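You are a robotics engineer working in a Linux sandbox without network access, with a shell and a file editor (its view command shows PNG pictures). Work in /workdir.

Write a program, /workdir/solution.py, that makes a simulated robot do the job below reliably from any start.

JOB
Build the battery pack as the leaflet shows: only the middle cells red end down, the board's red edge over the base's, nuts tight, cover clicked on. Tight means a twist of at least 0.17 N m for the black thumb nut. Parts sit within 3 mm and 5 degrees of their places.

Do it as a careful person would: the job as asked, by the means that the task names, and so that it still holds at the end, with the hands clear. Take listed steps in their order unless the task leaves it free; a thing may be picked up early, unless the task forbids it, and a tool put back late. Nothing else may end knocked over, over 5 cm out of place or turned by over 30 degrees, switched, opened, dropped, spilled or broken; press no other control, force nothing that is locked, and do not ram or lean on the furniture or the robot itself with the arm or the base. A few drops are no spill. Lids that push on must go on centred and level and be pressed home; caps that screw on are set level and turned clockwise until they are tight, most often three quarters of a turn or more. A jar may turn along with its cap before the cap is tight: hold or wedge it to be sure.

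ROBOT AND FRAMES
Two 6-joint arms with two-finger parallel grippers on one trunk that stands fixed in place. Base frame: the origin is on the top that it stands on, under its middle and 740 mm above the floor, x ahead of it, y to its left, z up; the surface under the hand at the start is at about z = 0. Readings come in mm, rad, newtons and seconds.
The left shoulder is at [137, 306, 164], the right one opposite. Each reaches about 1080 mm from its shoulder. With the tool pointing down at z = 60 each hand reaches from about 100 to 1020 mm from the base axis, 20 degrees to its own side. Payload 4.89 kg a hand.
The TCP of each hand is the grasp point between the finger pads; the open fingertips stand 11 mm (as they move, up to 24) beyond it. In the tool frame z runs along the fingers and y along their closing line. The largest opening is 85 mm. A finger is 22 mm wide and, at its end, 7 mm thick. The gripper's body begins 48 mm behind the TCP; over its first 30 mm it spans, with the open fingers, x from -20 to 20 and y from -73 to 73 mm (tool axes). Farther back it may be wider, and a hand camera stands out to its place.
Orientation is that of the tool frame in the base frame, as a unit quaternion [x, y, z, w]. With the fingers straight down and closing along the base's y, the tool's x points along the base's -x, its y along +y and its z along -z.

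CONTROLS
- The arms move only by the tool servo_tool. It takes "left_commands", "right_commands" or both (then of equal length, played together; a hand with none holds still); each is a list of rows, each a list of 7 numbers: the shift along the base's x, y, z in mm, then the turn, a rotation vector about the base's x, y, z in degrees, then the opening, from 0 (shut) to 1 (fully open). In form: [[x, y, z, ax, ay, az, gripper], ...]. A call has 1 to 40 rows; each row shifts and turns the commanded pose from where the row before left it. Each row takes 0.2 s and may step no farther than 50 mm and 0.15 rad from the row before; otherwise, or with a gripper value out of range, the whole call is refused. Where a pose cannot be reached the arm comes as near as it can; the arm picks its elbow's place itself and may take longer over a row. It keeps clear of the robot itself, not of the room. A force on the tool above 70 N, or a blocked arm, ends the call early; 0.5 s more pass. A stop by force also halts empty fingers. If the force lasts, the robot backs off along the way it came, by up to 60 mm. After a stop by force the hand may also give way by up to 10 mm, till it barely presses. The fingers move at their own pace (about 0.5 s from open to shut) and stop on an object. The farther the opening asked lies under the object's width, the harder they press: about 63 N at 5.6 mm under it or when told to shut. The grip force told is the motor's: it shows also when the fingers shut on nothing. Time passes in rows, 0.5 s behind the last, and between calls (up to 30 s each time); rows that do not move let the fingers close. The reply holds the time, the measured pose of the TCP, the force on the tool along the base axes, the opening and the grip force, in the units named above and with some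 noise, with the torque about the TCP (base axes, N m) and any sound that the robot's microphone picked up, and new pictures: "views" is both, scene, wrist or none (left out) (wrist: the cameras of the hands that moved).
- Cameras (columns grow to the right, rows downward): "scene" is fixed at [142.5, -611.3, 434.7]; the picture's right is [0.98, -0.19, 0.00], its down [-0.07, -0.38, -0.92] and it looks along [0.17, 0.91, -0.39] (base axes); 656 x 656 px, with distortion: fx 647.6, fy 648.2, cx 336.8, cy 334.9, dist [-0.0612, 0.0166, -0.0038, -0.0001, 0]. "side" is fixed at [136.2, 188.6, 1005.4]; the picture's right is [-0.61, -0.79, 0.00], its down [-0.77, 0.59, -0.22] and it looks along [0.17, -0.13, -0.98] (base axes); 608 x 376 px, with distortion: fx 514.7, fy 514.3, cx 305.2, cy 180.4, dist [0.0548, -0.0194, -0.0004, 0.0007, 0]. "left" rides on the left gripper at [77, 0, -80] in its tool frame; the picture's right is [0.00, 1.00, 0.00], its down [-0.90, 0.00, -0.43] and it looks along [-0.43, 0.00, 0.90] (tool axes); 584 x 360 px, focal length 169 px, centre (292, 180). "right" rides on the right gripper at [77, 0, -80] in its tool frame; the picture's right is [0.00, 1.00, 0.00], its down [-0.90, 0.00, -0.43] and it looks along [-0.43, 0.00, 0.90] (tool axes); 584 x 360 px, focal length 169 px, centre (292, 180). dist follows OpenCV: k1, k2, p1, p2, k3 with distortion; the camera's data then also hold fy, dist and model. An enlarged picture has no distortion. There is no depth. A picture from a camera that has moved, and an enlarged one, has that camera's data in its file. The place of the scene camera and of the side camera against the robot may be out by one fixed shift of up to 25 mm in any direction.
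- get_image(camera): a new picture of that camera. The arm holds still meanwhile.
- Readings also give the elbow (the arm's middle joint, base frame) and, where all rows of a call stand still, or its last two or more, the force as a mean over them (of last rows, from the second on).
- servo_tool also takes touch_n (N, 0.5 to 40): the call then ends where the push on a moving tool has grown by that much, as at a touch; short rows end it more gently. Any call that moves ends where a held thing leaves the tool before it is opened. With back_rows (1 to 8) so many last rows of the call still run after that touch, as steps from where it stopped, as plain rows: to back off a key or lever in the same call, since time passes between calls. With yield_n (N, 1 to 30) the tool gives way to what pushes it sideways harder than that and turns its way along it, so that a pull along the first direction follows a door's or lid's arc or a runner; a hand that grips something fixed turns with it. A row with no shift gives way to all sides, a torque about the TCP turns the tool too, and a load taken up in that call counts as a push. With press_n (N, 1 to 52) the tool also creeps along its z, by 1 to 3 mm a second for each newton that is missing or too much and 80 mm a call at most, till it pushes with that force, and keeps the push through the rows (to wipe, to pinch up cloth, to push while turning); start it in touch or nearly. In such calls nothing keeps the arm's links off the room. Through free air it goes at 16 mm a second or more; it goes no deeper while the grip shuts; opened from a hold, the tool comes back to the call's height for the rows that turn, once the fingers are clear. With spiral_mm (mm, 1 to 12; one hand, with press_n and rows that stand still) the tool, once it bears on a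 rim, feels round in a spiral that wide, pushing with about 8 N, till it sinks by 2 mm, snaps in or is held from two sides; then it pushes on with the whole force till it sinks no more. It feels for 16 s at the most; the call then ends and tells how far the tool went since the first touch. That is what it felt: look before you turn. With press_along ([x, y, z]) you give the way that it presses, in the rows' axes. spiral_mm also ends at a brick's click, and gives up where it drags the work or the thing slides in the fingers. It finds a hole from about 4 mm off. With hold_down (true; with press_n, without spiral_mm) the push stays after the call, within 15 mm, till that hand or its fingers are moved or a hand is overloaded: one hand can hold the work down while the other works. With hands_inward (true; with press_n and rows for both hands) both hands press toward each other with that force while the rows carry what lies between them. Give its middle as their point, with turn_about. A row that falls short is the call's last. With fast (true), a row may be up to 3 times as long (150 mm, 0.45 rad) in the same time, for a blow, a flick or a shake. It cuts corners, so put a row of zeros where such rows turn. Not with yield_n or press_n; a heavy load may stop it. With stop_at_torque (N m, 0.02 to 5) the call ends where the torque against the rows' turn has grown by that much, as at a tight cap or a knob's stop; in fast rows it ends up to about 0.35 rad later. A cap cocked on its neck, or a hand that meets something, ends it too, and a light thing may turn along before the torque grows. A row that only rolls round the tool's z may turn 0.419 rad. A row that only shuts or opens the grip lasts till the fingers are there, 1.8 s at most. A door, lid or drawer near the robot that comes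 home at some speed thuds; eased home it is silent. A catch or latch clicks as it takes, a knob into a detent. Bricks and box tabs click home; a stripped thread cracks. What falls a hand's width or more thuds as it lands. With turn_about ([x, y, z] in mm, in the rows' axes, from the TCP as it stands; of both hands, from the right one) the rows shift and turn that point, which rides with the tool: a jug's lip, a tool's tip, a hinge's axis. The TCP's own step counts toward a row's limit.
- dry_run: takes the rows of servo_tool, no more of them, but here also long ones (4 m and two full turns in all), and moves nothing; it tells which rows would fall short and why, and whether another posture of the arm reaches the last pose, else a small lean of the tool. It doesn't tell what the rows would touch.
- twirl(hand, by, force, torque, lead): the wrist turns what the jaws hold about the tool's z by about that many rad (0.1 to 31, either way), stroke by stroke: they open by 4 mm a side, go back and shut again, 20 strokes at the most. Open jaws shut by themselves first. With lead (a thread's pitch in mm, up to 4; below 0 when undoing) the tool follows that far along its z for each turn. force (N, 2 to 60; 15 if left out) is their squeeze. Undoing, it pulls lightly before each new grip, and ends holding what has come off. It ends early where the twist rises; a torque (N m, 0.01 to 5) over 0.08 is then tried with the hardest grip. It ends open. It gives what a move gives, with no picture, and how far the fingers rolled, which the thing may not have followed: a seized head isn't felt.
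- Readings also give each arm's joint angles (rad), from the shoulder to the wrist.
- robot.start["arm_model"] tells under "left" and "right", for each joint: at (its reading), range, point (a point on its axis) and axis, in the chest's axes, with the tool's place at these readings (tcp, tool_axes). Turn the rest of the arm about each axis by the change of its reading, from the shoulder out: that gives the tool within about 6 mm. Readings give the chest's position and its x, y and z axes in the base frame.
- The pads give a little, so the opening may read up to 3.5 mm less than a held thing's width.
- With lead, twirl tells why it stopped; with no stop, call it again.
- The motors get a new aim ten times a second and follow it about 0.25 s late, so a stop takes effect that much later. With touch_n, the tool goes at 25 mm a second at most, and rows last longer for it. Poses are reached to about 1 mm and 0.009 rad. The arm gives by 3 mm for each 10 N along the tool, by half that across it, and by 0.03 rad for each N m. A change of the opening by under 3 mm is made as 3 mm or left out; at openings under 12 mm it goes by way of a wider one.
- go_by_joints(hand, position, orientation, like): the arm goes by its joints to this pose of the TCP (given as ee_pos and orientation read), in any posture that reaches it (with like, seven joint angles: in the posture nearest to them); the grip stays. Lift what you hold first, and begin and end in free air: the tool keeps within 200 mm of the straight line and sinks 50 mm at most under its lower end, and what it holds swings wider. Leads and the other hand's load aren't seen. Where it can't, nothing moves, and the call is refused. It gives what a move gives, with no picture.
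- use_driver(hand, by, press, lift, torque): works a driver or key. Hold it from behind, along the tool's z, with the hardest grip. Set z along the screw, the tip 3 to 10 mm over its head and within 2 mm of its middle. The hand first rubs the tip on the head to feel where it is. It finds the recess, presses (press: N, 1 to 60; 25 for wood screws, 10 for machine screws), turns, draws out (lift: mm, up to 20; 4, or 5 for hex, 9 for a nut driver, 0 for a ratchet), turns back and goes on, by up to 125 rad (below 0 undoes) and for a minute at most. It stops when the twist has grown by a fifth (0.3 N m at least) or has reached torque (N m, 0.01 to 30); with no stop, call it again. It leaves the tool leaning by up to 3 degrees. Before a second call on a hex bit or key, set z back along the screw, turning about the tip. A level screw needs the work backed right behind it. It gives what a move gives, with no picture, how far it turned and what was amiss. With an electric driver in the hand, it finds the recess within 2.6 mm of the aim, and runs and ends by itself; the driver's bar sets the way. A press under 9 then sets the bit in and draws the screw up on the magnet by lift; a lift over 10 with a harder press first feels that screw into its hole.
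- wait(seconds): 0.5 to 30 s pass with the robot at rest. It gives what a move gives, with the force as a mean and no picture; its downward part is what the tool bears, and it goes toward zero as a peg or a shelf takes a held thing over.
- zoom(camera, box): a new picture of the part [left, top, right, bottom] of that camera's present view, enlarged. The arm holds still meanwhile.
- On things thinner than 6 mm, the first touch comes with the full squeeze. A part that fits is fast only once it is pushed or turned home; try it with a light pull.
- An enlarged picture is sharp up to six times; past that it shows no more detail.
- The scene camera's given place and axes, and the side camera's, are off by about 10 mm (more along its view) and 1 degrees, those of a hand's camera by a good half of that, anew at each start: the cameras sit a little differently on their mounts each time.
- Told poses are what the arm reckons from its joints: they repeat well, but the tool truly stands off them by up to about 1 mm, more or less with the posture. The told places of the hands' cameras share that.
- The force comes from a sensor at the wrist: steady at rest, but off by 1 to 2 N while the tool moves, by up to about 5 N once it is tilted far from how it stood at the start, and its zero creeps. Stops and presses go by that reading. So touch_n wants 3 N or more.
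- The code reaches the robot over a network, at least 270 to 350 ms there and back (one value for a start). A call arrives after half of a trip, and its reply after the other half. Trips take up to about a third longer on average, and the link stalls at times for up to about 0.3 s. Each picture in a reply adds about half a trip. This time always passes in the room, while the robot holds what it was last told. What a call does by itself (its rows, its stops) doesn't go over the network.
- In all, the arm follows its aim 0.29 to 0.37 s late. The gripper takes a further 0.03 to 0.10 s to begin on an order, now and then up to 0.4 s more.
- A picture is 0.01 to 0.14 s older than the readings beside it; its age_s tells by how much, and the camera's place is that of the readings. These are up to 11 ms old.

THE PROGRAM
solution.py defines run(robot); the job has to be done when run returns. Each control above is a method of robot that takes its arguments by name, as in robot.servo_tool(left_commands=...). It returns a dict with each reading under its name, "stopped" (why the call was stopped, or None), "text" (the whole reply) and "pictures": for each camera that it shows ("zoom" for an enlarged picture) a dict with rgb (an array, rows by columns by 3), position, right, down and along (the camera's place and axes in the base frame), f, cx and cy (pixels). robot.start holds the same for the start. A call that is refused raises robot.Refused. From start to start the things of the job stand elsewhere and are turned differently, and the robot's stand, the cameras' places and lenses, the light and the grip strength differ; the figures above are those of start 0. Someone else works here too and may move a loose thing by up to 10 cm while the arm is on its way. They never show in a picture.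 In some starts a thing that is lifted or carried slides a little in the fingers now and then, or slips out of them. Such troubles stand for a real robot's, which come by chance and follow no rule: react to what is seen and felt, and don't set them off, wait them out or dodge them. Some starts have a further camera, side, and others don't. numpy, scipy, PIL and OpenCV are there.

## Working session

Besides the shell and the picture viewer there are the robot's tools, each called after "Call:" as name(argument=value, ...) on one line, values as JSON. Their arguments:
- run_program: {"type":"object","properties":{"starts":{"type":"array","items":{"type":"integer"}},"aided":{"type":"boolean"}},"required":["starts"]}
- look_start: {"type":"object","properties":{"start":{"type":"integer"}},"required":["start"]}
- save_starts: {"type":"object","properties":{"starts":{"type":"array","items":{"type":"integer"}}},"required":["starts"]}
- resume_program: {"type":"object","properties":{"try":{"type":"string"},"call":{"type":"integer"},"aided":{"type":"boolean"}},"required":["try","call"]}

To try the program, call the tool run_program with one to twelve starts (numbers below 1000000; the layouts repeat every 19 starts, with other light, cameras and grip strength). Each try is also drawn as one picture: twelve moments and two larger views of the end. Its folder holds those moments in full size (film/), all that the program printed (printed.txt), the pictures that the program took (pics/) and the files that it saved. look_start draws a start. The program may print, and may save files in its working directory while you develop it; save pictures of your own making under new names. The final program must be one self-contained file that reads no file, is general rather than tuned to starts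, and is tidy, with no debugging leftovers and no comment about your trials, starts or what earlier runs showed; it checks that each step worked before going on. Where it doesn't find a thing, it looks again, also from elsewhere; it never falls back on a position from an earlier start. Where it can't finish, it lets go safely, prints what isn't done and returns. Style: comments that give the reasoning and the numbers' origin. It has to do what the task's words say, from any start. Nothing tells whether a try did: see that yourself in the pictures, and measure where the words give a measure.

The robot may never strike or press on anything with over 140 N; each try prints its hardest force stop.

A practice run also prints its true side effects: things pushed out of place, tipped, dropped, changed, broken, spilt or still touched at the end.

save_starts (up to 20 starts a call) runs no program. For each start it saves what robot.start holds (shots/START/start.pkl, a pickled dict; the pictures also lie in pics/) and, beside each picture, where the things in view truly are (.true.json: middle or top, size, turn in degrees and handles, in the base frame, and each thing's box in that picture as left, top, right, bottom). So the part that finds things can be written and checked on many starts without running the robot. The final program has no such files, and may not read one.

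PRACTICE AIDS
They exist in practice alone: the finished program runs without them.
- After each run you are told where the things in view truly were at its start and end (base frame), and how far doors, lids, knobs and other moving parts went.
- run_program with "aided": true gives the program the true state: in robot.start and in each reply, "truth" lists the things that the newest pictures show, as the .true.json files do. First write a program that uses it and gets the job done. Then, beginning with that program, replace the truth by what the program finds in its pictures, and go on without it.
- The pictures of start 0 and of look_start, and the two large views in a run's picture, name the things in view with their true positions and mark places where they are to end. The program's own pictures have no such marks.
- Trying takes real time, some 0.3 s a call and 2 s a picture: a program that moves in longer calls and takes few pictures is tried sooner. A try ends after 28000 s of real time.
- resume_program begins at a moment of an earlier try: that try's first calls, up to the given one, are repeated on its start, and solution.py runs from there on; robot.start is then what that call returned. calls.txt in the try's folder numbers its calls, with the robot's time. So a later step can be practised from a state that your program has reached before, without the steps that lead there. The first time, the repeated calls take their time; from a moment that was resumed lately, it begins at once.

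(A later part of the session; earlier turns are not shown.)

```bash
cd /workdir && cat src/h_plan.py src/i_zplan.py
```

```text
# ---------------------------------------------------------------------------------------
# Grasps
# ---------------------------------------------------------------------------------------

class Grasp:
    """A way to hold a part.

    tips: the point between the fingertips, in the part's frame. The fingers point along
    -up, leaning by so many degrees about the line along which they close. A part is seated
    only from a firm grasp; the others serve to stand it up or to get it out of a corner."""

    def __init__(self, tips, closing, width, lean, up, firm, flip):
        along = apply(turn(closing * radians(lean)), -up)
        closing = -closing if flip else closing
        self.T = frame(np.cross(closing, along), closing, along, tips) @ shift(z=-fingertip(width))
        self.width, self.lean, self.firm = width, abs(lean), firm


def grasps(tips, closing, width, leans=(0,), up=Z, firm=True):
    return [Grasp(tips, closing, width, lean, up, firm, flip) for lean in leans for flip in (False, True)]


def plug_grasps(low, width, firm, others):
    """Grasps for a flat plug that lies on either side. With the fingers leaning, a quarter
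    turn brings its pins down. low: the x of the pads' corner next to the bench. The other
    two give the z of the fingertips' middle for each lean."""
    return [grasp for lean, z in {**firm, **others}.items() for side in (-1, 1)
            for grasp in grasps((side * (low + 11 * abs(cos(radians(lean)))), 0, z), Y, width, [side * lean], firm=lean in firm)]


GRASPS = {
    BASE: grasps((0, 0, 7.5), Y, 62.4),
    HOLDER: [grasp for x in (0, -20, 20) for grasp in grasps((x, 0, 4), Y, 58)]
    + grasps((0, 0, 7), Y, 58, [25], firm=False) + grasps((42, 0, 7), Y, 58, (0, 25, -25), firm=False),
    # Only 15 mm of a cell: the inner finger has to fit between the two rows of cells.
    CELL: [grasp for z, up in ((50, Z), (15, -Z)) for grasp in grasps((0, 0, z), Y, 18, up=up)
           + grasps((0, 0, z - 4 * up[2]), Y, 18, (45, 30, 60), up, firm=False)],
    SPACER: grasps((0, 0, 17), Y, 15) + grasps((1.5, 0, 15), Y, 15, (45, 25), firm=False),
    # The board is thin, so it is held by its two sockets.
    BOARD: grasps((0, 0, 3.8), Y, 22) + grasps((0, 0, 6.5), Y, 22, (-20, 20), firm=False),
    NUT: grasps((0, 0, 8.5), Y, 25) + grasps((-2, 0, 8.5), Y, 25, (20, 35), firm=False),
    MODULE: plug_grasps(-4.5, 26, {45: 3.2, 35: 4.7, 55: 2}, {90: 7, 72: 5, 108: 9, 130: 11, 135: 5.5}) + grasps((0, 0, 4), Y, 26),
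    FUSE: plug_grasps(-2, 19, {35: 3.2, 45: 3.7, 55: 4.4}, {90: 6, 72: 2, 108: 11, 130: 12}) + grasps((0, 0, 4), Y, 19),
    # A cover that lies on its side is taken by the ends of its handle.
    COVER: grasps((0, 0, 113.5), Y, 14) + grasps((0, 0, 117), Y, 14, (-25, 25), firm=False) + [
        grasp for lean in (45, 60, 75, 90) for side in (-1, 1)
        for grasp in grasps((0, side * (90 - lean) / 15, 117 + lean / 10), X, 68, [side * lean], firm=False)],
}


def twins(kind):
    """The moves of a part that leave it as it was. A spacer has two like ends."""
    count = kind.symmetry or 12
    spins = [turn(Z * 2 * pi * i / count) for i in range(count)]
    if kind is SPACER:
        spins += [shift(z=2 * kind.middle[2]) @ turn(Y * pi) @ T for T in spins]
    return spins


@lru_cache(64)
def hand_skin(opening, step):
    """Points on the gripper, closest together on the pads."""
    fingers = finger_solids(opening)
    pads = fingers[0:2] + fingers[5:7]
    return np.vstack([solid.skin(step if solid in pads else 1.5 * step) for solid in fingers]
                     + [solid.skin(3 * step) for solid in HAND_BODY])


# ---------------------------------------------------------------------------------------
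# The bench, and ways across it
# ---------------------------------------------------------------------------------------

# The trunk's foot, its plate and its pole, and the two arms' feet.
ROBOT_BODY = [rod(50, (0, 80)), block((-75, 77), (-29, 29), (79, 107)), block((-150, 25), (-25, 25), (105, 700)),
              *(rod(radius, (0, top), 60, y) for y in (-420, 420) for radius, top in ((86, 100), (66, 230)))]
SHOULDER_SWEEPS = [rod(230, (90, 230), 60, y) for y in (-420, 420)]      # no place for a tall part
HUB = np.array([330, 200, 0])      # over the middle of the bench, on an arm's own side
AMPLE = 15.0                       # more room than this is no better


class Bench:
    """All that is known of what stands on the bench."""

    def __init__(self):
        self.parts, self.columns = [], KDTree([[0, 0, 0]])
        self.blocked = []      # spots that seemed free but were not

    def set_relief(self, points):
        for solid in ROBOT_BODY:
            points = points[solid.distance(points) > 8]
        # Only edges are seen, so all that lies under one counts as solid.
        columns = [points[points[:, 2] > z] * [1, 1, 0] + z * Z for z in np.arange(4, 200, 5)]
        self.columns = KDTree(np.unique(np.round(np.vstack([points, *columns, *leaflets(points)]) / 2), axis=0) * 2)

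    def with_parts(self, parts):
        """The bench as it would be with other parts on it."""
        bench = copy(self)
        bench.parts = parts
        return bench

    def distances(self, points, but, reach):
        """For each point, how far it is from anything but the bench top and the given parts."""
        distances = np.minimum(self.columns.query(points, distance_upper_bound=reach)[0], reach)
        solids = [solid for part in self.parts if part not in but for solid in part.solids]
        low, high = points.min(axis=0), points.max(axis=0)
        for solid in solids + ROBOT_BODY:
            size = abs(solid.T[:3, :3]) @ solid.half + reach
            middle = solid.T[:3, 3]
            if (middle - size < high).all() and (middle + size > low).all():
                near = (abs(points - middle) < size).all(axis=1)
                distances[near] = np.minimum(distances[near], solid.distance(points[near]))
        return distances

    def room(self, points, but=()):
        return self.distances(points, but, AMPLE).min()

    def hidden(self, part, stance):
        """The share of a part that other things hide from the camera, just before it is taken."""
        points, eye = apply(stance.pose, part.kind.skin[::7]), apply(stance.above(15), CAMERA)
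        near = [other for other in self.parts if other is not part and norm(other.middle - points[0]) < 150]
        solids = [solid for other in near for solid in other.solids] + ROBOT_BODY
        return np.any([solid.hides(points, eye) for solid in solids], axis=0).mean()

    def arm_room(self, arm, q, but=()):
        """The room round the arm's shoulder, forearm and three wrist housings, taken as balls."""
        tool, (foot, shoulder, elbow, first, second, _), _ = arm.forward(q)
        third = apply(tool, -245 * Z)
        centres = np.array([1.1 * shoulder - 0.1 * foot, (elbow + first) / 2, (elbow + 3 * first) / 4,
                            first, (first + second) / 2, second, (second + third) / 2, third])
        return (np.minimum(self.distances(centres, but, 90), centres[:, 2]) - [75, 55, 55, 68, 58, 62, 58, 70]).min()

    def route(self, arm, start, q, goal, load=None, but=(), opening=None):
        """The lowest free way up, across and down, as poses and joint angles, or None.

        load: points on what the hand holds, in the tool frame. Low ways come first, as
        what slips out of the fingers then doesn't fall far."""
        body = hand_skin(round(opening or arm.opening), 7)
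        body = body if load is None else np.r_[body, load]
        depth = max(T[2, 3] - apply(T, body)[:, 2].min() for T in (start, goal))
        foot, hub = arm.points[0], HUB * [1, arm.sign, 1]
        # Near the trunk the wrist has no room to roll. It has, upright at the hub, or farther ahead.
        by_hub = [placed(swing((T[:3, 3] - foot) * [1, 1, 0], (hub - foot) * [1, 1, 0]) @ swing(T[:3, 2], -Z) @ T, hub)
                  for T in (start, goal)]
        detours = [], by_hub, [placed(T, [hub[0], T[1, 3], 0]) for T in (start, goal)]
        for drawn_in, height, detour in itertools.product((0, 0.1), (0, 105, 150, 200, 290), detours):
            z = max(height + depth, start[2, 3], goal[2, 3])
            # A stretched arm can't rise without drawing in.
            corners = [placed(T, [*T[:2, 3] + drawn_in * (foot[:2] - T[:2, 3]), z]) for T in (start, goal)]
            corners[1:1] = [raised(T, z) for T in detour]
            way, last, angles = [], start, q
            for corner in [*corners, goal]:
                line = arm.line(last, angles, corner)
                if line is None:
                    break
                way, (last, angles) = way + line, line[-1]
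            else:
                if self.passable(arm, [(start, q), *way], body, z, but):
                    return way
        return None

    def passable(self, arm, way, body, z, but):
        """Whether a way has room: ample on its level stretch, less where it starts and ends."""
        for (A, _), (B, q) in zip(way, way[1:]):
            level = min(A[2, 3], B[2, 3]) > z - 1
            if not np.allclose(A, B, atol=0.01):
                poses = np.array([between(A, B, share, roll_between(A, B)) for share in (0.25, 0.5, 0.75, 1)])
                points = np.vstack([apply(T, body) for T in poses])
                if min(self.room(points, but), points[:, 2].min()) < (10 if level else 2):
                    return False
                if self.arm_room(arm, q, but) < 3:
                    return False
        return True

    def stance(self, part, pose, grasp, margins):
        """How the hand can stand to take or leave a part at a pose, or None.

        margins: by how much the fingers may open, widest first."""
        tool = pose @ grasp.T
        if tool[2, 2] > 0.1 or apply(tool, hand_skin(grasp.width, 7))[:, 2].min() < 0.3:
            return None
        play, opening = 0.5, None
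        for margin in margins:
            wide = min(grasp.width + margin, FULL_OPENING)
            room = self.room(apply(tool, hand_skin(wide, 2.5)), [part])
            if min(room, margin / 2) > play:
                play, opening = min(room, margin / 2), wide
            if room > margin / 2 or room < -margin / 2 - 2:
                break
        if opening is None:
            return None
        # The way out leads straight up, or from under the trunk's plate first to the side.
        hand, ahead = apply(tool, hand_skin(opening, 7)), unit(tool[:3, 2] * [1, 1, 0])
        body = np.r_[hand, apply(pose, part.kind.skin[::3])]
        for rise, aside in ((0, 0 * Z), (6, -45 * ahead), (20, 45 * ahead)):
            shifts = [rise * Z, rise * Z + aside / 2, *(aside + (rise + more) * Z for more in (0, 30, 60))]
            if all(solid.distance(body + move).min() > 2 for solid in ROBOT_BODY for move in shifts):
                if not rise or all(self.room(hand + move) > 1 for move in shifts):
                    return Stance(pose, grasp, opening, play + room / 10, rise * Z + aside)
        return None

    def stances(self, part, pose, grasp, margins):
        return list(filter(None, (self.stance(part, pose @ twin, grasp, margins) for twin in twins(part.kind))))

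    def free_spots(self, part, count=6):
        """Places in the middle of the bench with the most room round them."""
        spots = lattice(np.arange(150, 440, 10), np.arange(-270, 280, 10), [6])
        room, best = self.distances(spots, [part], 150), []
        room = np.minimum(room, self.distances(spots + 90 * Z, [part], 150))
        for spot in self.blocked + part.stopovers:
            room = np.minimum(room, norm((spots - spot)[:, :2], axis=1) - 30)
        for _ in range(count):
            best.append(spots[room.argmax()] * [1, 1, 0])
            room[norm(spots - best[-1], axis=1) < 70] = -1
        return best


class Stance:
    """The hand at a part: the part's pose, the grasp, the fingers' opening, the play that
    this leaves, and the shift by which the hand first leaves."""

    def __init__(self, pose, grasp, opening, play, aside):
        self.pose, self.grasp, self.opening, self.play, self.aside = pose, grasp, opening, play, aside

    @property
    def tool(self):
        return self.pose @ self.grasp.T

    def above(self, height):
        return shift(*self.aside + height * Z) @ self.tool


# ---------------------------------------------------------------------------------------
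# Choosing grasps
# ---------------------------------------------------------------------------------------

class Planner:
    """Finds the next transfer that brings one of some like parts nearer to a goal pose.

    Where no firm grasp fits both the part as it lies and the goal, the part is set down in
    the open on the way, once or twice, and taken anew. With no goal, any open place will do.
    play: the least room that the hand has to have as it takes the part."""

    def __init__(self, worker, bench, parts, goal, play=0):
        self.worker, self.bench, self.parts, self.goal, self.play = worker, bench, parts, goal, play
        self.kind, self.reached = parts[0].kind, {}
        self.grasps = GRASPS[self.kind]
        for name in ("stopovers", "stances", "leads_on", "serves"):
            setattr(self, name, lru_cache(None)(getattr(self, name)))

    def stopovers(self, part):
        """The part as it could be set down in the open."""
        poses = [shift(*spot) @ turn(Z * yaw) @ rest for spot in self.bench.free_spots(part)
                 for rest in self.kind.rests for yaw in self.kind.yaws(rest, 12)]
        return [place for place in (Part(self.kind, T) for T in poses) if self.bench.room(place.skin, [part]) > 8
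                and all(sweep.distance(place.skin).min() > 0 for sweep in SHOULDER_SWEEPS)]

    def stances(self, part, place, grasp, picking):
        """The hand's stances at a part that is at some place (None: at the goal), roomiest first."""
        pose = self.goal if place is None else place.pose
        found = self.bench.stances(part, pose, grasp, PICK_MARGINS if picking else RELEASE_MARGINS)
        # For a pick the camera has to look down on the part.
        return sorted((s for s in found if not picking or s.tool[2, 0] > -0.5 and s.play > self.play), key=lambda s: -s.play)

    def stands(self, arm, part, stance):
        """Whether an arm can take a stance with some bend left in its elbow. Only of the arm at
        work can the robot be asked."""
        if (arm, stance) not in self.reached:
            way = self.worker.approach(arm, stance)
            q = way and way[-1][1]
            fits = way and q[2] > 0.7 and self.bench.arm_room(arm, q, [part]) > 3 and not arm.was_refused(stance.tool)
            self.reached[arm, stance] = way if fits else None
        way = self.reached[arm, stance]
        if isinstance(way, list) and arm is self.worker.arm:
            self.reached[arm, stance] = way = arm.clear_of_robot([T for T, _ in way])
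            arm.refused += [] if way else [stance.tool]
        return bool(way)

    def serves(self, arm, part, grasp, stops):
        """Whether a part that is held so can get to the goal with so many stopovers."""
        if not stops:
            return grasp.firm and any(self.stands(arm, part, put) for put in self.stances(part, None, grasp, False))
        return any(self.leads_on(part, place, stops - 1) and self.stands(arm, part, put)
                   for place in self.stopovers(part) for put in self.stances(part, place, grasp, False))

    def leads_on(self, part, place, stops):
        """Whether a part can get to the goal from a place, with so many stopovers."""
        if self.goal is None:
            return self.kind.rest_number(place.pose) < self.kind.usual
        return any(self.serves(arm, part, grasp, stops) and self.stands(arm, part, pick)
                   for arm in self.worker.by_readiness() for grasp in self.grasps
                   for pick in self.stances(part, place, grasp, True))

    def transfers(self, stops):
        """All pairs of stances with one grasp: first those with room, little turning, a plain
        grasp and a free view."""
        found, now = [], self.worker.arm.pose
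        for part, (number, grasp) in itertools.product(self.parts, enumerate(self.grasps)):
            picks = self.stances(part, part, grasp, True)
            places = self.stopovers(part) if stops else [None] * grasp.firm
            hidden = {pick: self.bench.hidden(part, pick) for pick in picks if places}
            for place in places if picks else []:
                for pick, put in itertools.product(picks, self.stances(part, place, grasp, False)):
                    turning = angle_between(now, pick.tool) + angle_between(pick.tool, put.tool)
                    merit = min(pick.play, 6) + min(put.play, 3) - 0.3 * turning - 0.5 * (number // 2) - 8 * hidden[pick]
                    found.append((merit, part, pick, put, place))
        return [transfer[1:] for transfer in sorted(found, key=lambda transfer: -transfer[0])]

    def route(self, arm, part, pick, put, clear):
        """The way to hover over the part, if there is a way on from there with it."""
        there = self.bench.route(arm, arm.pose, arm.q, pick.above(HOVER), opening=pick.opening)
        down = there and arm.line(*there[-1], pick.tool)
        if down:      # the robot judges a way by the fingers as they stand
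            arm.grip(pick.opening)
        if not down or not arm.clear_of_robot([T for T, _ in there + down]):
            self.reached[arm, pick] = False
            return None
        load = apply(inv(pick.grasp.T), self.kind.skin[::3])
        on = self.bench.route(arm, *there[-1], put.above(clear), load, [part], pick.grasp.width)
        if not on or not arm.line(*on[-1], put.tool) or not arm.clear_of_robot([T for T, _ in there + on]):
            self.reached[arm, put] = False
            return None
        return [T for T, _ in there]

    def begin(self, clear=HOVER):
        """Brings a hand over a part. Gives the part, the two stances, and whether the second
        is at the goal, which is come to from so high above. None if there is no way."""
        if self.worker.arm.pose[2, 3] > 190 and self.worker.arm.opening > 50:
            self.worker.arm.grip(40)
        for stops in [1] if self.goal is None else range(3):
            transfers = self.transfers(stops)
            for arm in self.worker.by_readiness():
                for part, pick, put, place in transfers:
                    def sound():
                        return (self.stands(arm, part, pick) and (not stops or self.leads_on(part, place, stops - 1))
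                                and self.stands(arm, part, put))
                    if sound():
                        if arm is not self.worker.arm:
                            self.worker.use(arm)
                            self.serves.cache_clear()
                            self.leads_on.cache_clear()
                        route = sound() and self.route(arm, part, pick, put, HOVER if stops else clear)
                        if route:
                            note("chosen", part.kind.name, arm.side, stops, pick.grasp.lean, pick.opening, round(pick.play, 1), pick.aside, put.opening, round(put.play, 1))
                            arm.follow(route)
                            return part, pick, put, not stops
        return None
```

```bash
cd /workdir && cat src/f_parts.py; 
```

```text
# ---------------------------------------------------------------------------------------
# The parts. Each one's frame has its origin in the middle of the face that it is seated
# on, z up and x toward the pack's red end.
# ---------------------------------------------------------------------------------------

CELL_PLACES = [(x, y) for x in (-24, 0, 24) for y in (-17.5, 17.5)]
STUDS = (-47, 47)
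STUD_TOP = 89


def base_shape():
    shape = Shape(3)
    shape.box((-69, 69), (-38, 38), (0, 6), "black", 1).box((-61.2, 61.2), (-31.2, 31.2), (6, 13), "black", 1)
    for x in (-24, 0, 24):
        shape.patch((x - 5.1, x + 5.1), (-24.1, 24.1), (13.3, 13.3), Z, None)
    shape.patch((52.8, 58.9), (-27.1, 27.1), (13.3, 13.3), Z, "red")
    shape.patch((62.8, 68.8), (-33.3, 33.3), (6.3, 6.3), Z, "red")
    for x in STUDS:
        shape.cylinder(2.4, (13, STUD_TOP - 3), None, x, rims=())
    return shape


def stud_shape():
    """The last 6 mm of a stud, which end in a short cone."""
    return Shape(0.6, is_round=True).cylinder(2.55, (-6, -1.8), "grey", rims=(1,)).disc(1.5, 0, 0, 0, None)


def holder_shape():
    # The holes' rims show at the foot of their chamfers, 1.1 mm under the faces.
    shape = Shape(3).box((-58, 58), (-29, 29), (0, 18), "white", slack=1.3)
    for z, up in ((16.9, 1), (1.1, -1)):
        for x, y in CELL_PLACES:
            shape.disc(9.35, x, y, z, None, up)
        for x in STUDS:
            shape.disc(2.8, x, 0, z, None, up)
    return shape


def cell_shape():
    shape = Shape(2, is_round=True).cylinder(9, (0, 56.5), "teal", rims=(-1,), rounding=0.8)
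    shape.cylinder(9, (56.5, 65), "red", rims=(1,), rounding=0.8)
    outward = shape.circle(9, 2)
    shape.add_edges(9 * outward + 56.5 * Z, np.cross(Z, outward), outward, outward)
    return shape.disc(8.5, 0, 0, 65, "red").disc(4.1, 0, 0, 65, None).disc(8.45, 0, 0, 0, None, -1).disc(7.3, 0, 0, 0, None, -1)


def spacer_shape():
    shape = Shape(1.5, is_round=True).cylinder(7.5, (0, 29), "blue")
    return shape.disc(2.95, 0, 0, 29, None).disc(2.95, 0, 0, 0, None, -1)


def board_shape():
    shape = Shape(2.5).box((-58, 58), (-29, 29), (0, 1.6), "green")
    shape.patch((53, 58), (-27.2, 27.2), (1.7, 1.7), Z, "red")
    for x in STUDS:
        shape.disc(3.3, x, 0, 1.6, None).disc(3.3, x, 0, 0, None, -1)
    for x in (-24, 0, 24):
        shape.patch((x - 5.1, x + 5.1), (-24.1, 24.1), (-0.2, -0.2), -Z, None)
    for x, y in itertools.product((-24, 0, 24), (-22, 22)):
        shape.disc(3, x, y, 1.7, None).patch((x + 8, x + 14), (y - 1.6, y + 1.6), (1.7, 1.7), Z, None)
    shape.box((-27, -5), (-11, 11), (1.6, 13), "white").box((5, 27), (-11, 11), (1.6, 13), "black")
    shape.uncolour(block((-27, 27), (-11, 11), (1.6, 1.6)), 0.1)      # the sockets' undersides
    for y in MODULE_PINS:
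        shape.disc(1.3, -16, y, 13, None)
    for y in FUSE_BLADES:
        shape.patch((14.15, 17.85), (y - 4, y + 4), (13, 13), Z, None)
    return shape


def nut_shape():
    shape = Shape(1.5, is_round=True).cylinder(6, (0, 7), "black", rims=(-1,)).cylinder(12.5, (7, 16), "black")
    return shape.disc(2.8, 0, 0, 16, None).disc(2.8, 0, 0, 0, None, -1)


MODULE_PINS, FUSE_BLADES, PIN_LENGTH = (6, -1.5, -6), (-4.7, 4.7), 7


def module_shape():
    shape = Shape(1.2).box((-7, 7), (-13, 13), (0, 14), "purple", 0.8)
    for y in MODULE_PINS:
        shape.cylinder(0.8, (-PIN_LENGTH, 0), None, 0, y, rims=())
    return shape.patch((-5.9, 5.9), (-11.5, -7.5), (14.15, 14.15), Z, "grey")


def fuse_shape():
    shape = Shape(1).box((-2.75, 2.75), (-9.5, 9.5), (0, 13), "yellow", 0.6)
    for y in FUSE_BLADES:
        shape.box((-0.4, 0.4), (y - 2.6, y + 2.6), (-PIN_LENGTH, 0), None)
    return shape


def cover_shape():
    shape = Shape(4).box((-65, 65), (-35, 35), (0, 111), "orange", 3)
    shape.box((-34, 34), (-7, 7), (111, 131), "grey", 3)
    for side in (-1, 1):
        shape.patch((-42, 42), (side * 35.1, side * 35.1), (41, 80), side * Y, "grey")
    return shape


class Kind:
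    """A sort of part.

    paints: the colours by which it is first picked out. rests: the turns from upright in
    which it is laid out, and falls: those in which it may lie after a fall. symmetry: how
    many turns about its z look alike, 0 for a round part. props: the heights and tilts
    (degrees) at which it may be borne, and play: how far off these it may be."""

    def __init__(self, name, shape, paints, rests, falls, symmetry, props=((0, 0),), play=(0.7, 0.7)):
        self.name, self.shape, self.paints, self.symmetry = name, shape, paints, symmetry
        self.props, self.play, self.usual = props, play, len(rests)
        self.skin = np.vstack([solid.skin(4) for solid in shape.solids])
        self.middle = (self.skin.min(axis=0) + self.skin.max(axis=0)) / 2
        self.radius = norm(self.skin - self.middle, axis=1).max()
        painted = shape.spots[np.isin(shape.colours, paints), 0]
        self.blot = (painted.min(axis=0) + painted.max(axis=0)) / 2 * [symmetry > 0, symmetry > 0, 1]
        self.blot_width = np.sqrt(np.ptp(painted[:, :2], axis=0).prod())
        self.rests = []      # poses on the bench, with the blot of paint over the origin
        for rotvec in rests + falls:
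            T = turn(rotvec) @ shift(*-self.blot)
            self.rests.append(shift(z=-apply(T, self.skin)[:, 2].min()) @ T)

    def ups(self, T):
        """For each rest, the part's direction that then points up; of like ones, the nearest to a pose's."""
        ups, sideways = np.array([rest[2, :3] for rest in self.rests]), T[2, :2]
        if self.symmetry == 0:
            ups[:, :2] = norm(ups[:, :2], axis=1, keepdims=True) * unit(sideways)
        if self.symmetry == 2:
            ups[ups[:, :2] @ sideways < 0, :2] *= -1
        return ups

    def tilt(self, T):
        """The angle by which a pose is off the nearest of the usual rests."""
        return acos(np.clip(max(self.ups(T)[:self.usual] @ T[2, :3]), -1, 1))

    def rested(self, T):
        """The pose with its height and tilt made exactly those of the nearest rest."""
        number, middle = np.argmax(self.ups(T) @ T[2, :3]), apply(T, self.middle)
        heights = apply(self.rests[number], self.middle)[2] + np.array(self.props)[:, 0] * (number < self.usual)
        middle[2] = heights[np.argmin(abs(heights - middle[2]))]
        return placed(swing(T[:3, :3] @ self.ups(T)[number], Z) @ T, middle) @ shift(*-self.middle)

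    def askew(self, T):
        """Whether a pose is none of the rests, so that the part has to lie on something."""
        distance, angle = apart(*(pose @ shift(*self.middle) for pose in (T, self.rested(T))))
        return distance > self.play[0] + 1.5 or angle > radians(2 * self.play[1] + 4)

    def settled(self, T):
        """A measured pose, made more exact by what is known of the rests."""
        return T if self.play[0] > 1 or self.askew(T) else self.rested(T)

    def lookalikes(self, T):
        """The pose with the part's ends swapped, if only paint or small pins tell them apart."""
        if self is CELL:
            return [T @ shift(z=2 * self.middle[2]) @ turn(Y * pi)]
        return [T @ turn(Z * pi)] if self in (BOARD, MODULE) else []

    def spun_like(self, T, other):
        """Of the poses that look just as T does, the one nearest to another."""
        if not self.symmetry:
            return placed(swing(other[:3, 2], T[:3, 2]) @ other, T[:3, 3])
        spins = [T @ turn(Z * 2 * pi * i / self.symmetry) for i in range(self.symmetry)]
        return min(spins, key=lambda spin: angle_between(spin, other))

    def yaws(self, rest, count):
        """Turns about the vertical, 1/count of a round apart, without those that look alike."""
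        repeats = (self.symmetry or count) if abs(rest[2, 2]) > 0.9 else 1
        return np.arange(max(1, count // repeats)) * 2 * pi / count


UPRIGHT, OVER, LYING, ON_SIDE = 0 * X, pi * X, pi / 2 * Y, pi / 2 * X
BASE = Kind("base", base_shape(), ["red"], [UPRIGHT], [], 1)
STUD = Kind("stud", stud_shape(), ["grey"], [UPRIGHT], [], 0)
HOLDER = Kind("holder", holder_shape(), ["white"], [UPRIGHT], [ON_SIDE], 2)
# Cells stand on the bench or 6 mm higher in their rack; the board may lean on its cradle.
CELL = Kind("cell", cell_shape(), ["teal", "red"], [UPRIGHT, OVER], [LYING], 0, [(0, 0), (6, 0)])
SPACER = Kind("spacer", spacer_shape(), ["blue"], [UPRIGHT], [LYING], 0)
BOARD = Kind("board", board_shape(), ["green"], [UPRIGHT], [OVER], 1, [(0, 0), (14, 0), (11, 10), (11, -10)], (6, 8))
NUT = Kind("nut", nut_shape(), ["black"], [UPRIGHT], [OVER, LYING, radians(47) * Y], 0)      # on hub and rim
MODULE = Kind("module", module_shape(), ["purple"], [LYING, -LYING], [OVER, ON_SIDE, -ON_SIDE, LYING / 2, -LYING / 2], 1)
FUSE = Kind("fuse", fuse_shape(), ["yellow"], [LYING], [OVER, ON_SIDE], 2)
COVER = Kind("cover", cover_shape(), ["orange"], [UPRIGHT, ON_SIDE], [LYING], 2)
PLUGS = MODULE, FUSE
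NEEDED = {COVER: 1, BOARD: 1, HOLDER: 2, CELL: 6, BASE: 1, SPACER: 2, MODULE: 1, FUSE: 1, NUT: 2}


class Part:
    """One real part and where it is thought to be."""

    def __init__(self, kind, pose):
        self.kind, self.pose = kind, pose
        self.stopovers = []      # where it was set down before; doing so again would gain nothing

    @property
    def middle(self):
        return apply(self.pose, self.kind.middle)

    @property
    def skin(self):
        return apply(self.pose, self.kind.skin)

    @property
    def solids(self):
        return [solid.moved(self.pose) for solid in self.kind.shape.solids]

    def distance(self, points):
        return np.min([solid.distance(points) for solid in self.solids], axis=0)

    def overlaps(self, other):
        distance = norm(self.middle - other.middle)
        if distance > self.kind.radius + other.kind.radius:
            return False
        return distance < 12 or min(self.distance(other.skin).min(), other.distance(self.skin).min()) < -3
```

```bash
cd /workdir && cat src/g_find.py
```

```text
# ---------------------------------------------------------------------------------------
# Finding parts: by paint first, then by shape
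# ---------------------------------------------------------------------------------------

BENCH_CORNER, BENCH_SIZE = np.array([-60, -480]), np.array([700, 1080])
RACK_TOP = 24


def on_grid(picture, image, z, step, outside=0):
    """An image of the picture's size, laid on a level grid over the bench."""
    rows, columns = (BENCH_SIZE / step).astype(int)
    return cv2.warpPerspective(image, picture.from_plane(z, BENCH_CORNER, step), (columns, rows),
                               flags=cv2.INTER_LINEAR | cv2.WARP_INVERSE_MAP, borderValue=(outside,) * 3)


def paint_of(picture, kind):
    return np.max([picture.likeness(colour) for colour in kind.paints], axis=0)


def paint_places(pictures, kind, known, fallen=False, step=3.0):
    """The points where the pictures agree best on a blot of the kind's paint, best first.
    A part that has fallen may lie on top of something.

    Drawings on the leaflets have the same paints, but shift from view to view."""
    heights = sorted({round(apply(rest, kind.blot)[2] + kind.props[-1][0]) for rest in kind.rests[:kind.usual]})
    heights = np.arange(3, 120, 6) if fallen else heights
    blur, layers = kind.blot_width / 4 / step, []
    for z in heights:
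        votes = sum(on_grid(p, paint_of(p, kind), z, step) for p in pictures)
        views = sum(on_grid(p, np.ones(p.rgb.shape[:2], np.float32), z, step) for p in pictures)
        share = (votes / (views + 0.5)).astype(np.float32)
        layers.append(cv2.GaussianBlur(share, (0, 0), blur) - cv2.GaussianBlur(share, (0, 0), 3 * blur))
        if fallen:      # a broad blot shows at all heights, but has crisp borders only at its own
            crisp = cv2.GaussianBlur(share ** 2, (0, 0), 2 * blur) / (cv2.GaussianBlur(share, (0, 0), 2 * blur) + 1e-3)
            layers[-1] *= (crisp / 0.6) ** 4
    best = np.max(layers, axis=0)
    peaks = (best == ndimage.maximum_filter(best, int(4 * blur) + 3)) & (best > 0.02)
    points = np.c_[BENCH_CORNER + step * np.argwhere(peaks), np.take(heights, np.argmax(layers, axis=0)[peaks])]
    points = points[np.argsort(-best[peaks])]
    return points[np.all([part.distance(points) > 2 for part in known], axis=0)] if known else points


def best_views(pictures, kind, place, count=5):
    """The pictures that show the most of the kind's paint round a point, and the share of
    those that ought to show it that do."""
    reach = kind.blot_width * np.linspace(-0.5, 0.5, 7)
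    points = lattice(reach, reach, [0]) + place
    pictures = [p for p in pictures if in_sight(p, points, ()).mean() > 0.75]
    if not pictures:
        return [], 0
    paints = np.array([sample(paint_of(p, kind), p.project(points)[None]).mean() for p in pictures])
    good = [pictures[i] for i in np.argsort(-paints) if paints[i] > 0.35 * paints.max()]
    return good[:count], len(good) / (len(pictures) + 0.5)


def racked(kind, poses):
    """Whether cells at these poses stand in the rack, which hides their feet."""
    return (kind is CELL) & (abs(apply(poses, kind.middle)[..., 2] - 38.5) < 3) & (abs(poses[..., 2, 2]) > 0.95)


def hiding(kind, T):
    x, y, _ = T[:3, 3]
    return [block((x - 25, x + 25), (y - 25, y + 25), (0, RACK_TOP))] if racked(kind, T) else []


def paint_support(pictures, kind, poses):
    """For each pose, how well the spots that face the cameras have their colours (-1 to 1).

    A spot that shows another of the part's colours counts against the pose: that tells a
    cell's ends apart, and the board's."""
    shape = kind.shape
    colours, total, weights = sorted(set(shape.colours)), 0, 1e-6
    floor = RACK_TOP * racked(kind, poses)[:, None] - 1
    for colour in colours:
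        spots = shape.spots[shape.colours == colour]
        spots = spots[np.random.default_rng(0).permutation(len(spots))[:120]]
        points, normals = (spots[:, i] @ poses[:, :3, :3].transpose(0, 2, 1) for i in (0, 1))
        points = points + poses[:, None, :3, 3]
        found, facing = 0, 1e-6
        for picture in pictures:
            rivals = [picture.likeness(other) for other in colours if other != colour]
            image = picture.likeness(colour) - (np.max(rivals, axis=0) * 0.6 if rivals else 0)
            faces = (unit(picture.camera[:3, 3] - points) * normals).sum(axis=2) - 0.1
            faces = np.maximum(faces, 0) * (points[..., 2] > floor)
            found = found + (sample(image, picture.project(points)) * faces).sum(axis=1)
            facing = facing + faces.sum(axis=1)
        weight = np.sqrt(facing * np.sum(shape.colours == colour) / len(spots))
        total, weights = total + weight * found / facing, weights + weight
    return total / weights


def resting_prior(kind, T, fallen):
    """A part may lie anywhere, but unless it has fallen its height and tilt are known within its play."""
    drop, tilt = (10, 20) if fallen else kind.play
    return Prior(T, [10, 10, drop], [tilt, tilt, 20])


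def ways_to_lie(kind, place, fallen, count):
    """Poses at a place in all rests, each at so many turns, and the numbers of their rests."""
    lying = [(turn(Z * yaw) @ shift(z=z) @ turn(Y * radians(tilt)) @ rest, number)
             for number, rest in enumerate(kind.rests[:None if fallen else kind.usual])
             for z, tilt in ([(max(0, place[2] - apply(rest, kind.blot)[2]), 0)] if fallen else kind.props)
             for yaw in kind.yaws(rest, count)]
    return shift(*place[:2]) @ np.array([T for T, _ in lying]), np.array([way for _, way in lying])


def guesses_by_edges(pictures, kind, place):
    """Poses of a fallen part near a place that fit the edges, for where its paint doesn't stand out."""
    step, found = kind.radius / 10, []
    offsets = step * lattice(range(-6, 7), range(-6, 7), range(-6, 7, 2))
    lines = [blurred_lines(picture, place, 0.5 * step) for picture in pictures]
    for T in ways_to_lie(kind, place, True, 24)[0]:
        support = sum(edge_support(picture, kind.shape, T, offsets, (), blurred) for picture, blurred in zip(pictures, lines))
        found.append((support.max(), shift(*offsets[support.argmax()]) @ T))
    return [T for _, T in sorted(found, key=lambda result: -result[0])[:24]]


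def guesses_by_paint(pictures, kind, place, fallen=False):
    """Poses near a place that fit the paint: all ways of resting climb toward it."""
    guesses, ways = ways_to_lie(kind, place, fallen, 16)
    level = np.r_[lattice([0, -1, 1], [0, -1, 1], *[[0]] * 4), lattice(*[[0]] * 5, [-1, 1])]
    free = np.r_[level, np.eye(6)[2:5], -np.eye(6)[2:5]]
    steps = (0.4, 0.25, 0.25, 0.12, 0.12, 0.06, 0.06, 0.03)
    for step, moves in [(step, level) for step in steps] + [(step, free) for step in np.repeat(steps[2:], 2)] * fallen:
        pivots = np.array([shift(*point) for point in apply(guesses, kind.blot)])
        moves = step * moves * np.repeat([kind.radius, 1], 3)
        tries = np.stack([pivots @ small_move(move) @ inv(pivots) @ guesses for move in moves], axis=1)
        support = paint_support(pictures, kind, tries.reshape(-1, 4, 4)).reshape(len(tries), -1)
        guesses, support = tries[np.arange(len(tries)), support.argmax(axis=1)], support.max(axis=1)
        order = np.argsort(-support)
        rank = np.array([np.sum(ways[order[:i]] == ways[number]) for i, number in enumerate(order)])
        keep = order[(rank == 0) | (rank < 16) & (support[order] > support.max() - 0.15 - max(step, 0.2 * fallen))]
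        guesses, ways, support = guesses[keep], ways[keep], support[keep]
    distinct = []
    for T, way in zip(guesses[support > 0.25], ways):
        if all(apart(T, other)[0] > 3 or apart(T, other)[1] > 0.25 for other, _ in distinct):
            if sum(way == other for _, other in distinct) < 4 + 2 * fallen:
                distinct.append((T, way))
    return [T for T, _ in distinct]


def locate(pictures, kind, place, known, fallen=False):
    """The pose near a point that explains the pictures best, and its merit: the shares of
    edges met and of paint found, and half the share of views that agree (2.5 at most)."""
    pictures, agreement = best_views(pictures, kind, place)
    others = [part.solids[0] for part in known if norm(part.middle - place) < 200]
    reach = np.clip(kind.radius / 15, 1.5, 4)
    reaches, best = (reach, 0.6 * reach, 0.3 * reach, 0.5), (0, None, None)

    def judged(T, share, guess):
        sunk = max(0, -1.5 - apply(T, kind.skin)[:, 2].min())      # into the bench
        return share + paint_support(pictures, kind, T[None])[0] + agreement / 2 - 0.1 * sunk * fallen, T, guess
    if not pictures:
        return 0, None
    guesses = guesses_by_paint(pictures, kind, place)
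    if fallen:
        guesses = guesses_by_paint(pictures, kind, place, True) + guesses
        guesses += guesses_by_edges(pictures, kind, apply(guesses[0], kind.blot) if guesses and kind.radius > 25 else place)
    for guess, first in itertools.product(guesses, [(), (2 * reach, 1.5 * reach)][:1 + fallen]):
        result = fit(pictures, kind.shape, resting_prior(kind, guess, fallen), first + reaches, [*others, *hiding(kind, guess)])
        best = max(best, judged(*result, guess), key=lambda result: result[0])
    merit, T, guess = best
    if merit > 1.1:
        # A long part can settle with only its long edges in place, so it is also slid about.
        others, steps = [*others, *hiding(kind, guess)], np.linspace(-0.3, 0.3, 41) * kind.radius
        offsets = lattice(steps, steps, [0])
        slide = offsets[sum(edge_support(picture, kind.shape, T, offsets, others) for picture in pictures).argmax()]
        starts = [T, shift(*slide) @ T] if norm(slide) > reach else [T]
        shake, count = ([reach] * 3 + [0.15] * 3, 30) if fallen else ([reach, reach, 0, 0, 0, 0.07], 8)
        results = [shaken_fit(pictures, kind.shape, resting_prior(kind, guess, fallen), reaches, shake, count, others, start)
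                   for start in starts]
        merit, T, _ = max((judged(*result, guess) for result in results), key=lambda result: result[0])
    return merit, T


def find(pictures, kind, count, known, caution=0.0):
    """Up to so many parts of a kind that are none of the known parts, the surest first.

    Dark corners can pass for nuts, bright wood for the fuse and paper for holders, so these
    need more merit than the rest. caution: how much more than usual is asked."""
    least = {NUT: 2.0, FUSE: 1.8, HOLDER: 1.75}.get(kind, 1.55) + caution
    found, parts = {}, []
    for number, place in enumerate(paint_places(pictures, kind, known)[:2 * count + 14] if pictures else []):
        if number > count + 1 and sum(found[part] > least + 0.25 for part in parts) >= count:
            break
        merit, T = locate(pictures, kind, place, known)
        if merit > least:
            found[Part(kind, T if kind is BOARD else kind.rested(T))], parts = merit, []
            for part in sorted(found, key=found.get, reverse=True):
                if not any(part.overlaps(other) for other in [*known, *parts]):
                    parts.append(part)
    return parts[:count]


def suspects(pictures, kind, known):
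    """The parts that a lost one of some kind may be, lying anyhow, the likeliest first."""
    places = paint_places(pictures, kind, known, True)[:16] if pictures else []
    parts = []
    for merit, T in sorted((locate(pictures, kind, place, known, True) for place in places), key=lambda result: -result[0]):
        if merit > 1.4 and not any(Part(kind, T).overlaps(other) for other in parts + [part for part in known if part.kind is kind]):
            parts.append(Part(kind, T))
            parts[-1].merit = merit
    return parts


def key_evidence(picture, T, others):
    """Whether the module's middle pin is where a pose has it (toward 1) or on the other side
    of the middle (toward -1), by which of the two places looks more like the outer pins."""
    strip = lattice([0], np.linspace(-0.7, 0.7, 5), np.linspace(1.5 - PIN_LENGTH, -1, 12))
    first, middle, last = MODULE_PINS
    places = [apply(T, strip + y * Y) for y in (first, last, middle, -middle)]
    seen = np.all([in_sight(picture, points, [MODULE.shape.solids[0].moved(T), *others]) for points in places], axis=0)
    if seen.sum() < 15:
        return 0
    looks = sample(picture.smooth, picture.project(np.array(places)[:, seen]))
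    here, there = (min(norm(look - outer, axis=1).mean() for outer in looks[:2]) for look in looks[2:])
    return (there - here) / (there + here + 10)


def recognise(picture, kind, pose, others):
    """Finds a part near its supposed pose in one close picture. Gives the shares of its
    edges and of its paint that are seen, and its pose."""
    def judged(guess, favour, reach):
        T, share = close_fit(picture, kind, guess, [15, 15, 0.7], [0.3, 0.3, 15], reach, others)
        paint = paint_seen(picture, kind.shape, T, others)
        key = 0.6 * key_evidence(picture, T, others) if kind is MODULE else 0
        return share + paint + key + favour, share, paint, T
    guesses, results = [pose, *kind.lookalikes(pose)], []
    if kind in PLUGS and kind.tilt(pose) < 0.2 and not kind.askew(pose):      # from afar their pins hardly show
        guesses += guesses_by_paint([picture], kind, apply(pose, kind.blot))
    for number, guess in enumerate(map(kind.settled, guesses)):
        favour = 0.04 * (number == 0)
        results.append(judged(guess, favour, np.clip(kind.radius / 15, 1.5, 3)))
        if number < 2 and max(result[0] for result in results) < 1.95 and results[-1][1] < 0.9:
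            results.append(judged(scanned(picture, kind, guess, others), favour, 0.2 + kind.radius / 50))
    return max(results, key=lambda result: result[0])[1:]


# ---------------------------------------------------------------------------------------
# Everything else on the bench, as a cloud of points
# ---------------------------------------------------------------------------------------

def edge_heights(pictures, heights, step):
    """For each pixel of each picture, the number of the height at which the pictures' edges
    agree best when they are laid on a level plane, and how well they agree there."""
    levels = [np.log(picture.smooth + 25) for picture in pictures]
    best = np.zeros((len(pictures), *PICTURE_SIZE[::-1]), np.float32)
    layer = np.zeros(best.shape, np.uint8)
    grid = tuple((BENCH_SIZE / step).astype(int))
    for number, z in enumerate(heights):
        total, views = np.zeros((*grid, 6), np.float32), np.zeros(grid, np.float32)
        for picture, level in zip(pictures, levels):
            laid = on_grid(picture, level, z, step, np.nan)
            left, top, width, height = cv2.boundingRect(np.uint8(np.isfinite(laid[..., 0])))
            if min(width, height) > 3:
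                window = np.s_[top:top + height, left:left + width]
                slopes = np.dstack([cv2.Sobel(laid[window], -1, *order, scale=1 / 8) for order in ((1, 0), (0, 1))])
                strength = np.sqrt(np.einsum("ijk,ijk->ij", slopes, slopes) + 0.06 ** 2)
                total[window] += np.nan_to_num(slopes / strength[..., None])
                views[window] += np.isfinite(strength)
        agreement = np.sqrt(np.einsum("ijk,ijk->ij", total, total)) / (views + 2) * np.float32(1 - z / 2000)
        for i, picture in enumerate(pictures):
            seen = cv2.warpPerspective(agreement, picture.from_plane(z, BENCH_CORNER, step), tuple(PICTURE_SIZE))
            layer[i][seen > best[i]] = number
            best[i] = np.maximum(best[i], seen)
    return layer, best


def strange_edges(picture, parts):
    """The picture's edge pixels that belong to none of the known parts."""
    edges = cv2.Canny(cv2.GaussianBlur(picture.rgb, (0, 0), 1), 25, 50, L2gradient=True)
    for solid in (solid for part in parts for solid in part.solids):
        hull = cv2.convexHull(np.int32(np.clip(picture.project(solid.skin(12)), -3000, 3000)))
        cv2.fillConvexPoly(edges, hull, 0)
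        cv2.polylines(edges, [hull], True, 0, 7)
    return edges > 0


def relief(pictures, parts, step=2.0):
    """Points on the edges of whatever else stands on the bench.

    A point counts if four pictures put an edge there, and their cameras don't stand in one
    line: an edge that runs along such a line would fit at any height."""
    heights = np.r_[np.arange(0, 60, 3.0), np.arange(60, 200, 4.0)]
    layer, agreement = edge_heights(pictures, heights, step)
    eyes = np.array([picture.camera[:3, 3] for picture in pictures])
    voters = np.zeros((len(heights), *(BENCH_SIZE / step).astype(int)), np.uint64)      # a bit for each picture
    cells, points = [], []
    for i, (picture, eye) in enumerate(zip(pictures, eyes)):
        v, u = np.nonzero(strange_edges(picture, parts) & (agreement[i] > 0.45))
        rays = apply(picture.camera, np.c_[(np.c_[u, v] - picture.centre) / picture.f, np.ones(len(u))]) - eye
        points.append(eye + rays * ((heights[layer[i][v, u]] - eye[2]) / rays[:, 2])[:, None])
        place = np.round((points[-1][:, :2] - BENCH_CORNER) / step).astype(int)
        cells.append(np.c_[layer[i][v, u], place])
        for offset in lattice([-1, 0, 1], [0, 1], [0, 1]).astype(int):
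            voters[tuple(np.clip(cells[-1] + offset, 0, np.array(voters.shape) - 1).T)] |= np.uint64(1 << i)
    bits = voters[tuple(np.clip(np.vstack(cells), 0, np.array(voters.shape) - 1).T)]
    groups, group_of = np.unique(bits, return_inverse=True)
    members = (groups[:, None] >> np.arange(len(pictures), dtype=np.uint64)) & np.uint64(1) > 0
    sound = np.array([row.sum() >= 4 and np.linalg.eigvalsh(np.cov(eyes[row, :2].T))[0] > 30 ** 2 for row in members])
    points = np.vstack(points)[sound[group_of]]
    points = np.unique(np.round(points[points[:, 2] > 5] / 3), axis=0) * 3
    for part in parts:
        points = points[part.distance(points) > 4]
    points = points[KDTree(points).query_ball_point(points, 8, return_length=True) >= 6]
    return np.vstack([points[:0], *clusters(points, 15)])


def clusters(points, gap):
    """The groups of points that hang together. Shadows' edges and chance agreements make
    small ones, which belong to nothing."""
    tree = KDTree(points)
    count, numbers = connected_components(tree.sparse_distance_matrix(tree, gap, output_type="coo_matrix"))
    return [points[numbers == number] for number in range(count) if np.sum(numbers == number) > 25]


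def leaflets(points):
    """Points all over the leaflets, of which the relief holds only the lower parts. They face
    the robot, lean back by 30 degrees and are 265 mm high."""
    sheets, slope = [], tan(radians(30))
    for x, y, z in (cluster.T for cluster in clusters(points[points[:, 2] > 70], 25)):
        foot = np.median(x - slope * z)
        on = abs(x - slope * z - foot) < 7
        if on.mean() > 0.55 and z[on].min() < 78 and z[on].max() > 90:
            # The outer ones go on beyond what was surveyed.
            ends = (-700 if y.min() < -400 else y.min() - 8), (800 if y.max() > 450 else y.max() + 14)
            sheet = lattice([foot - 3], np.arange(*ends, 6), np.arange(60, 271, 6))
            sheets.append(sheet + np.outer(slope * sheet[:, 2], X))
    return sheets
```

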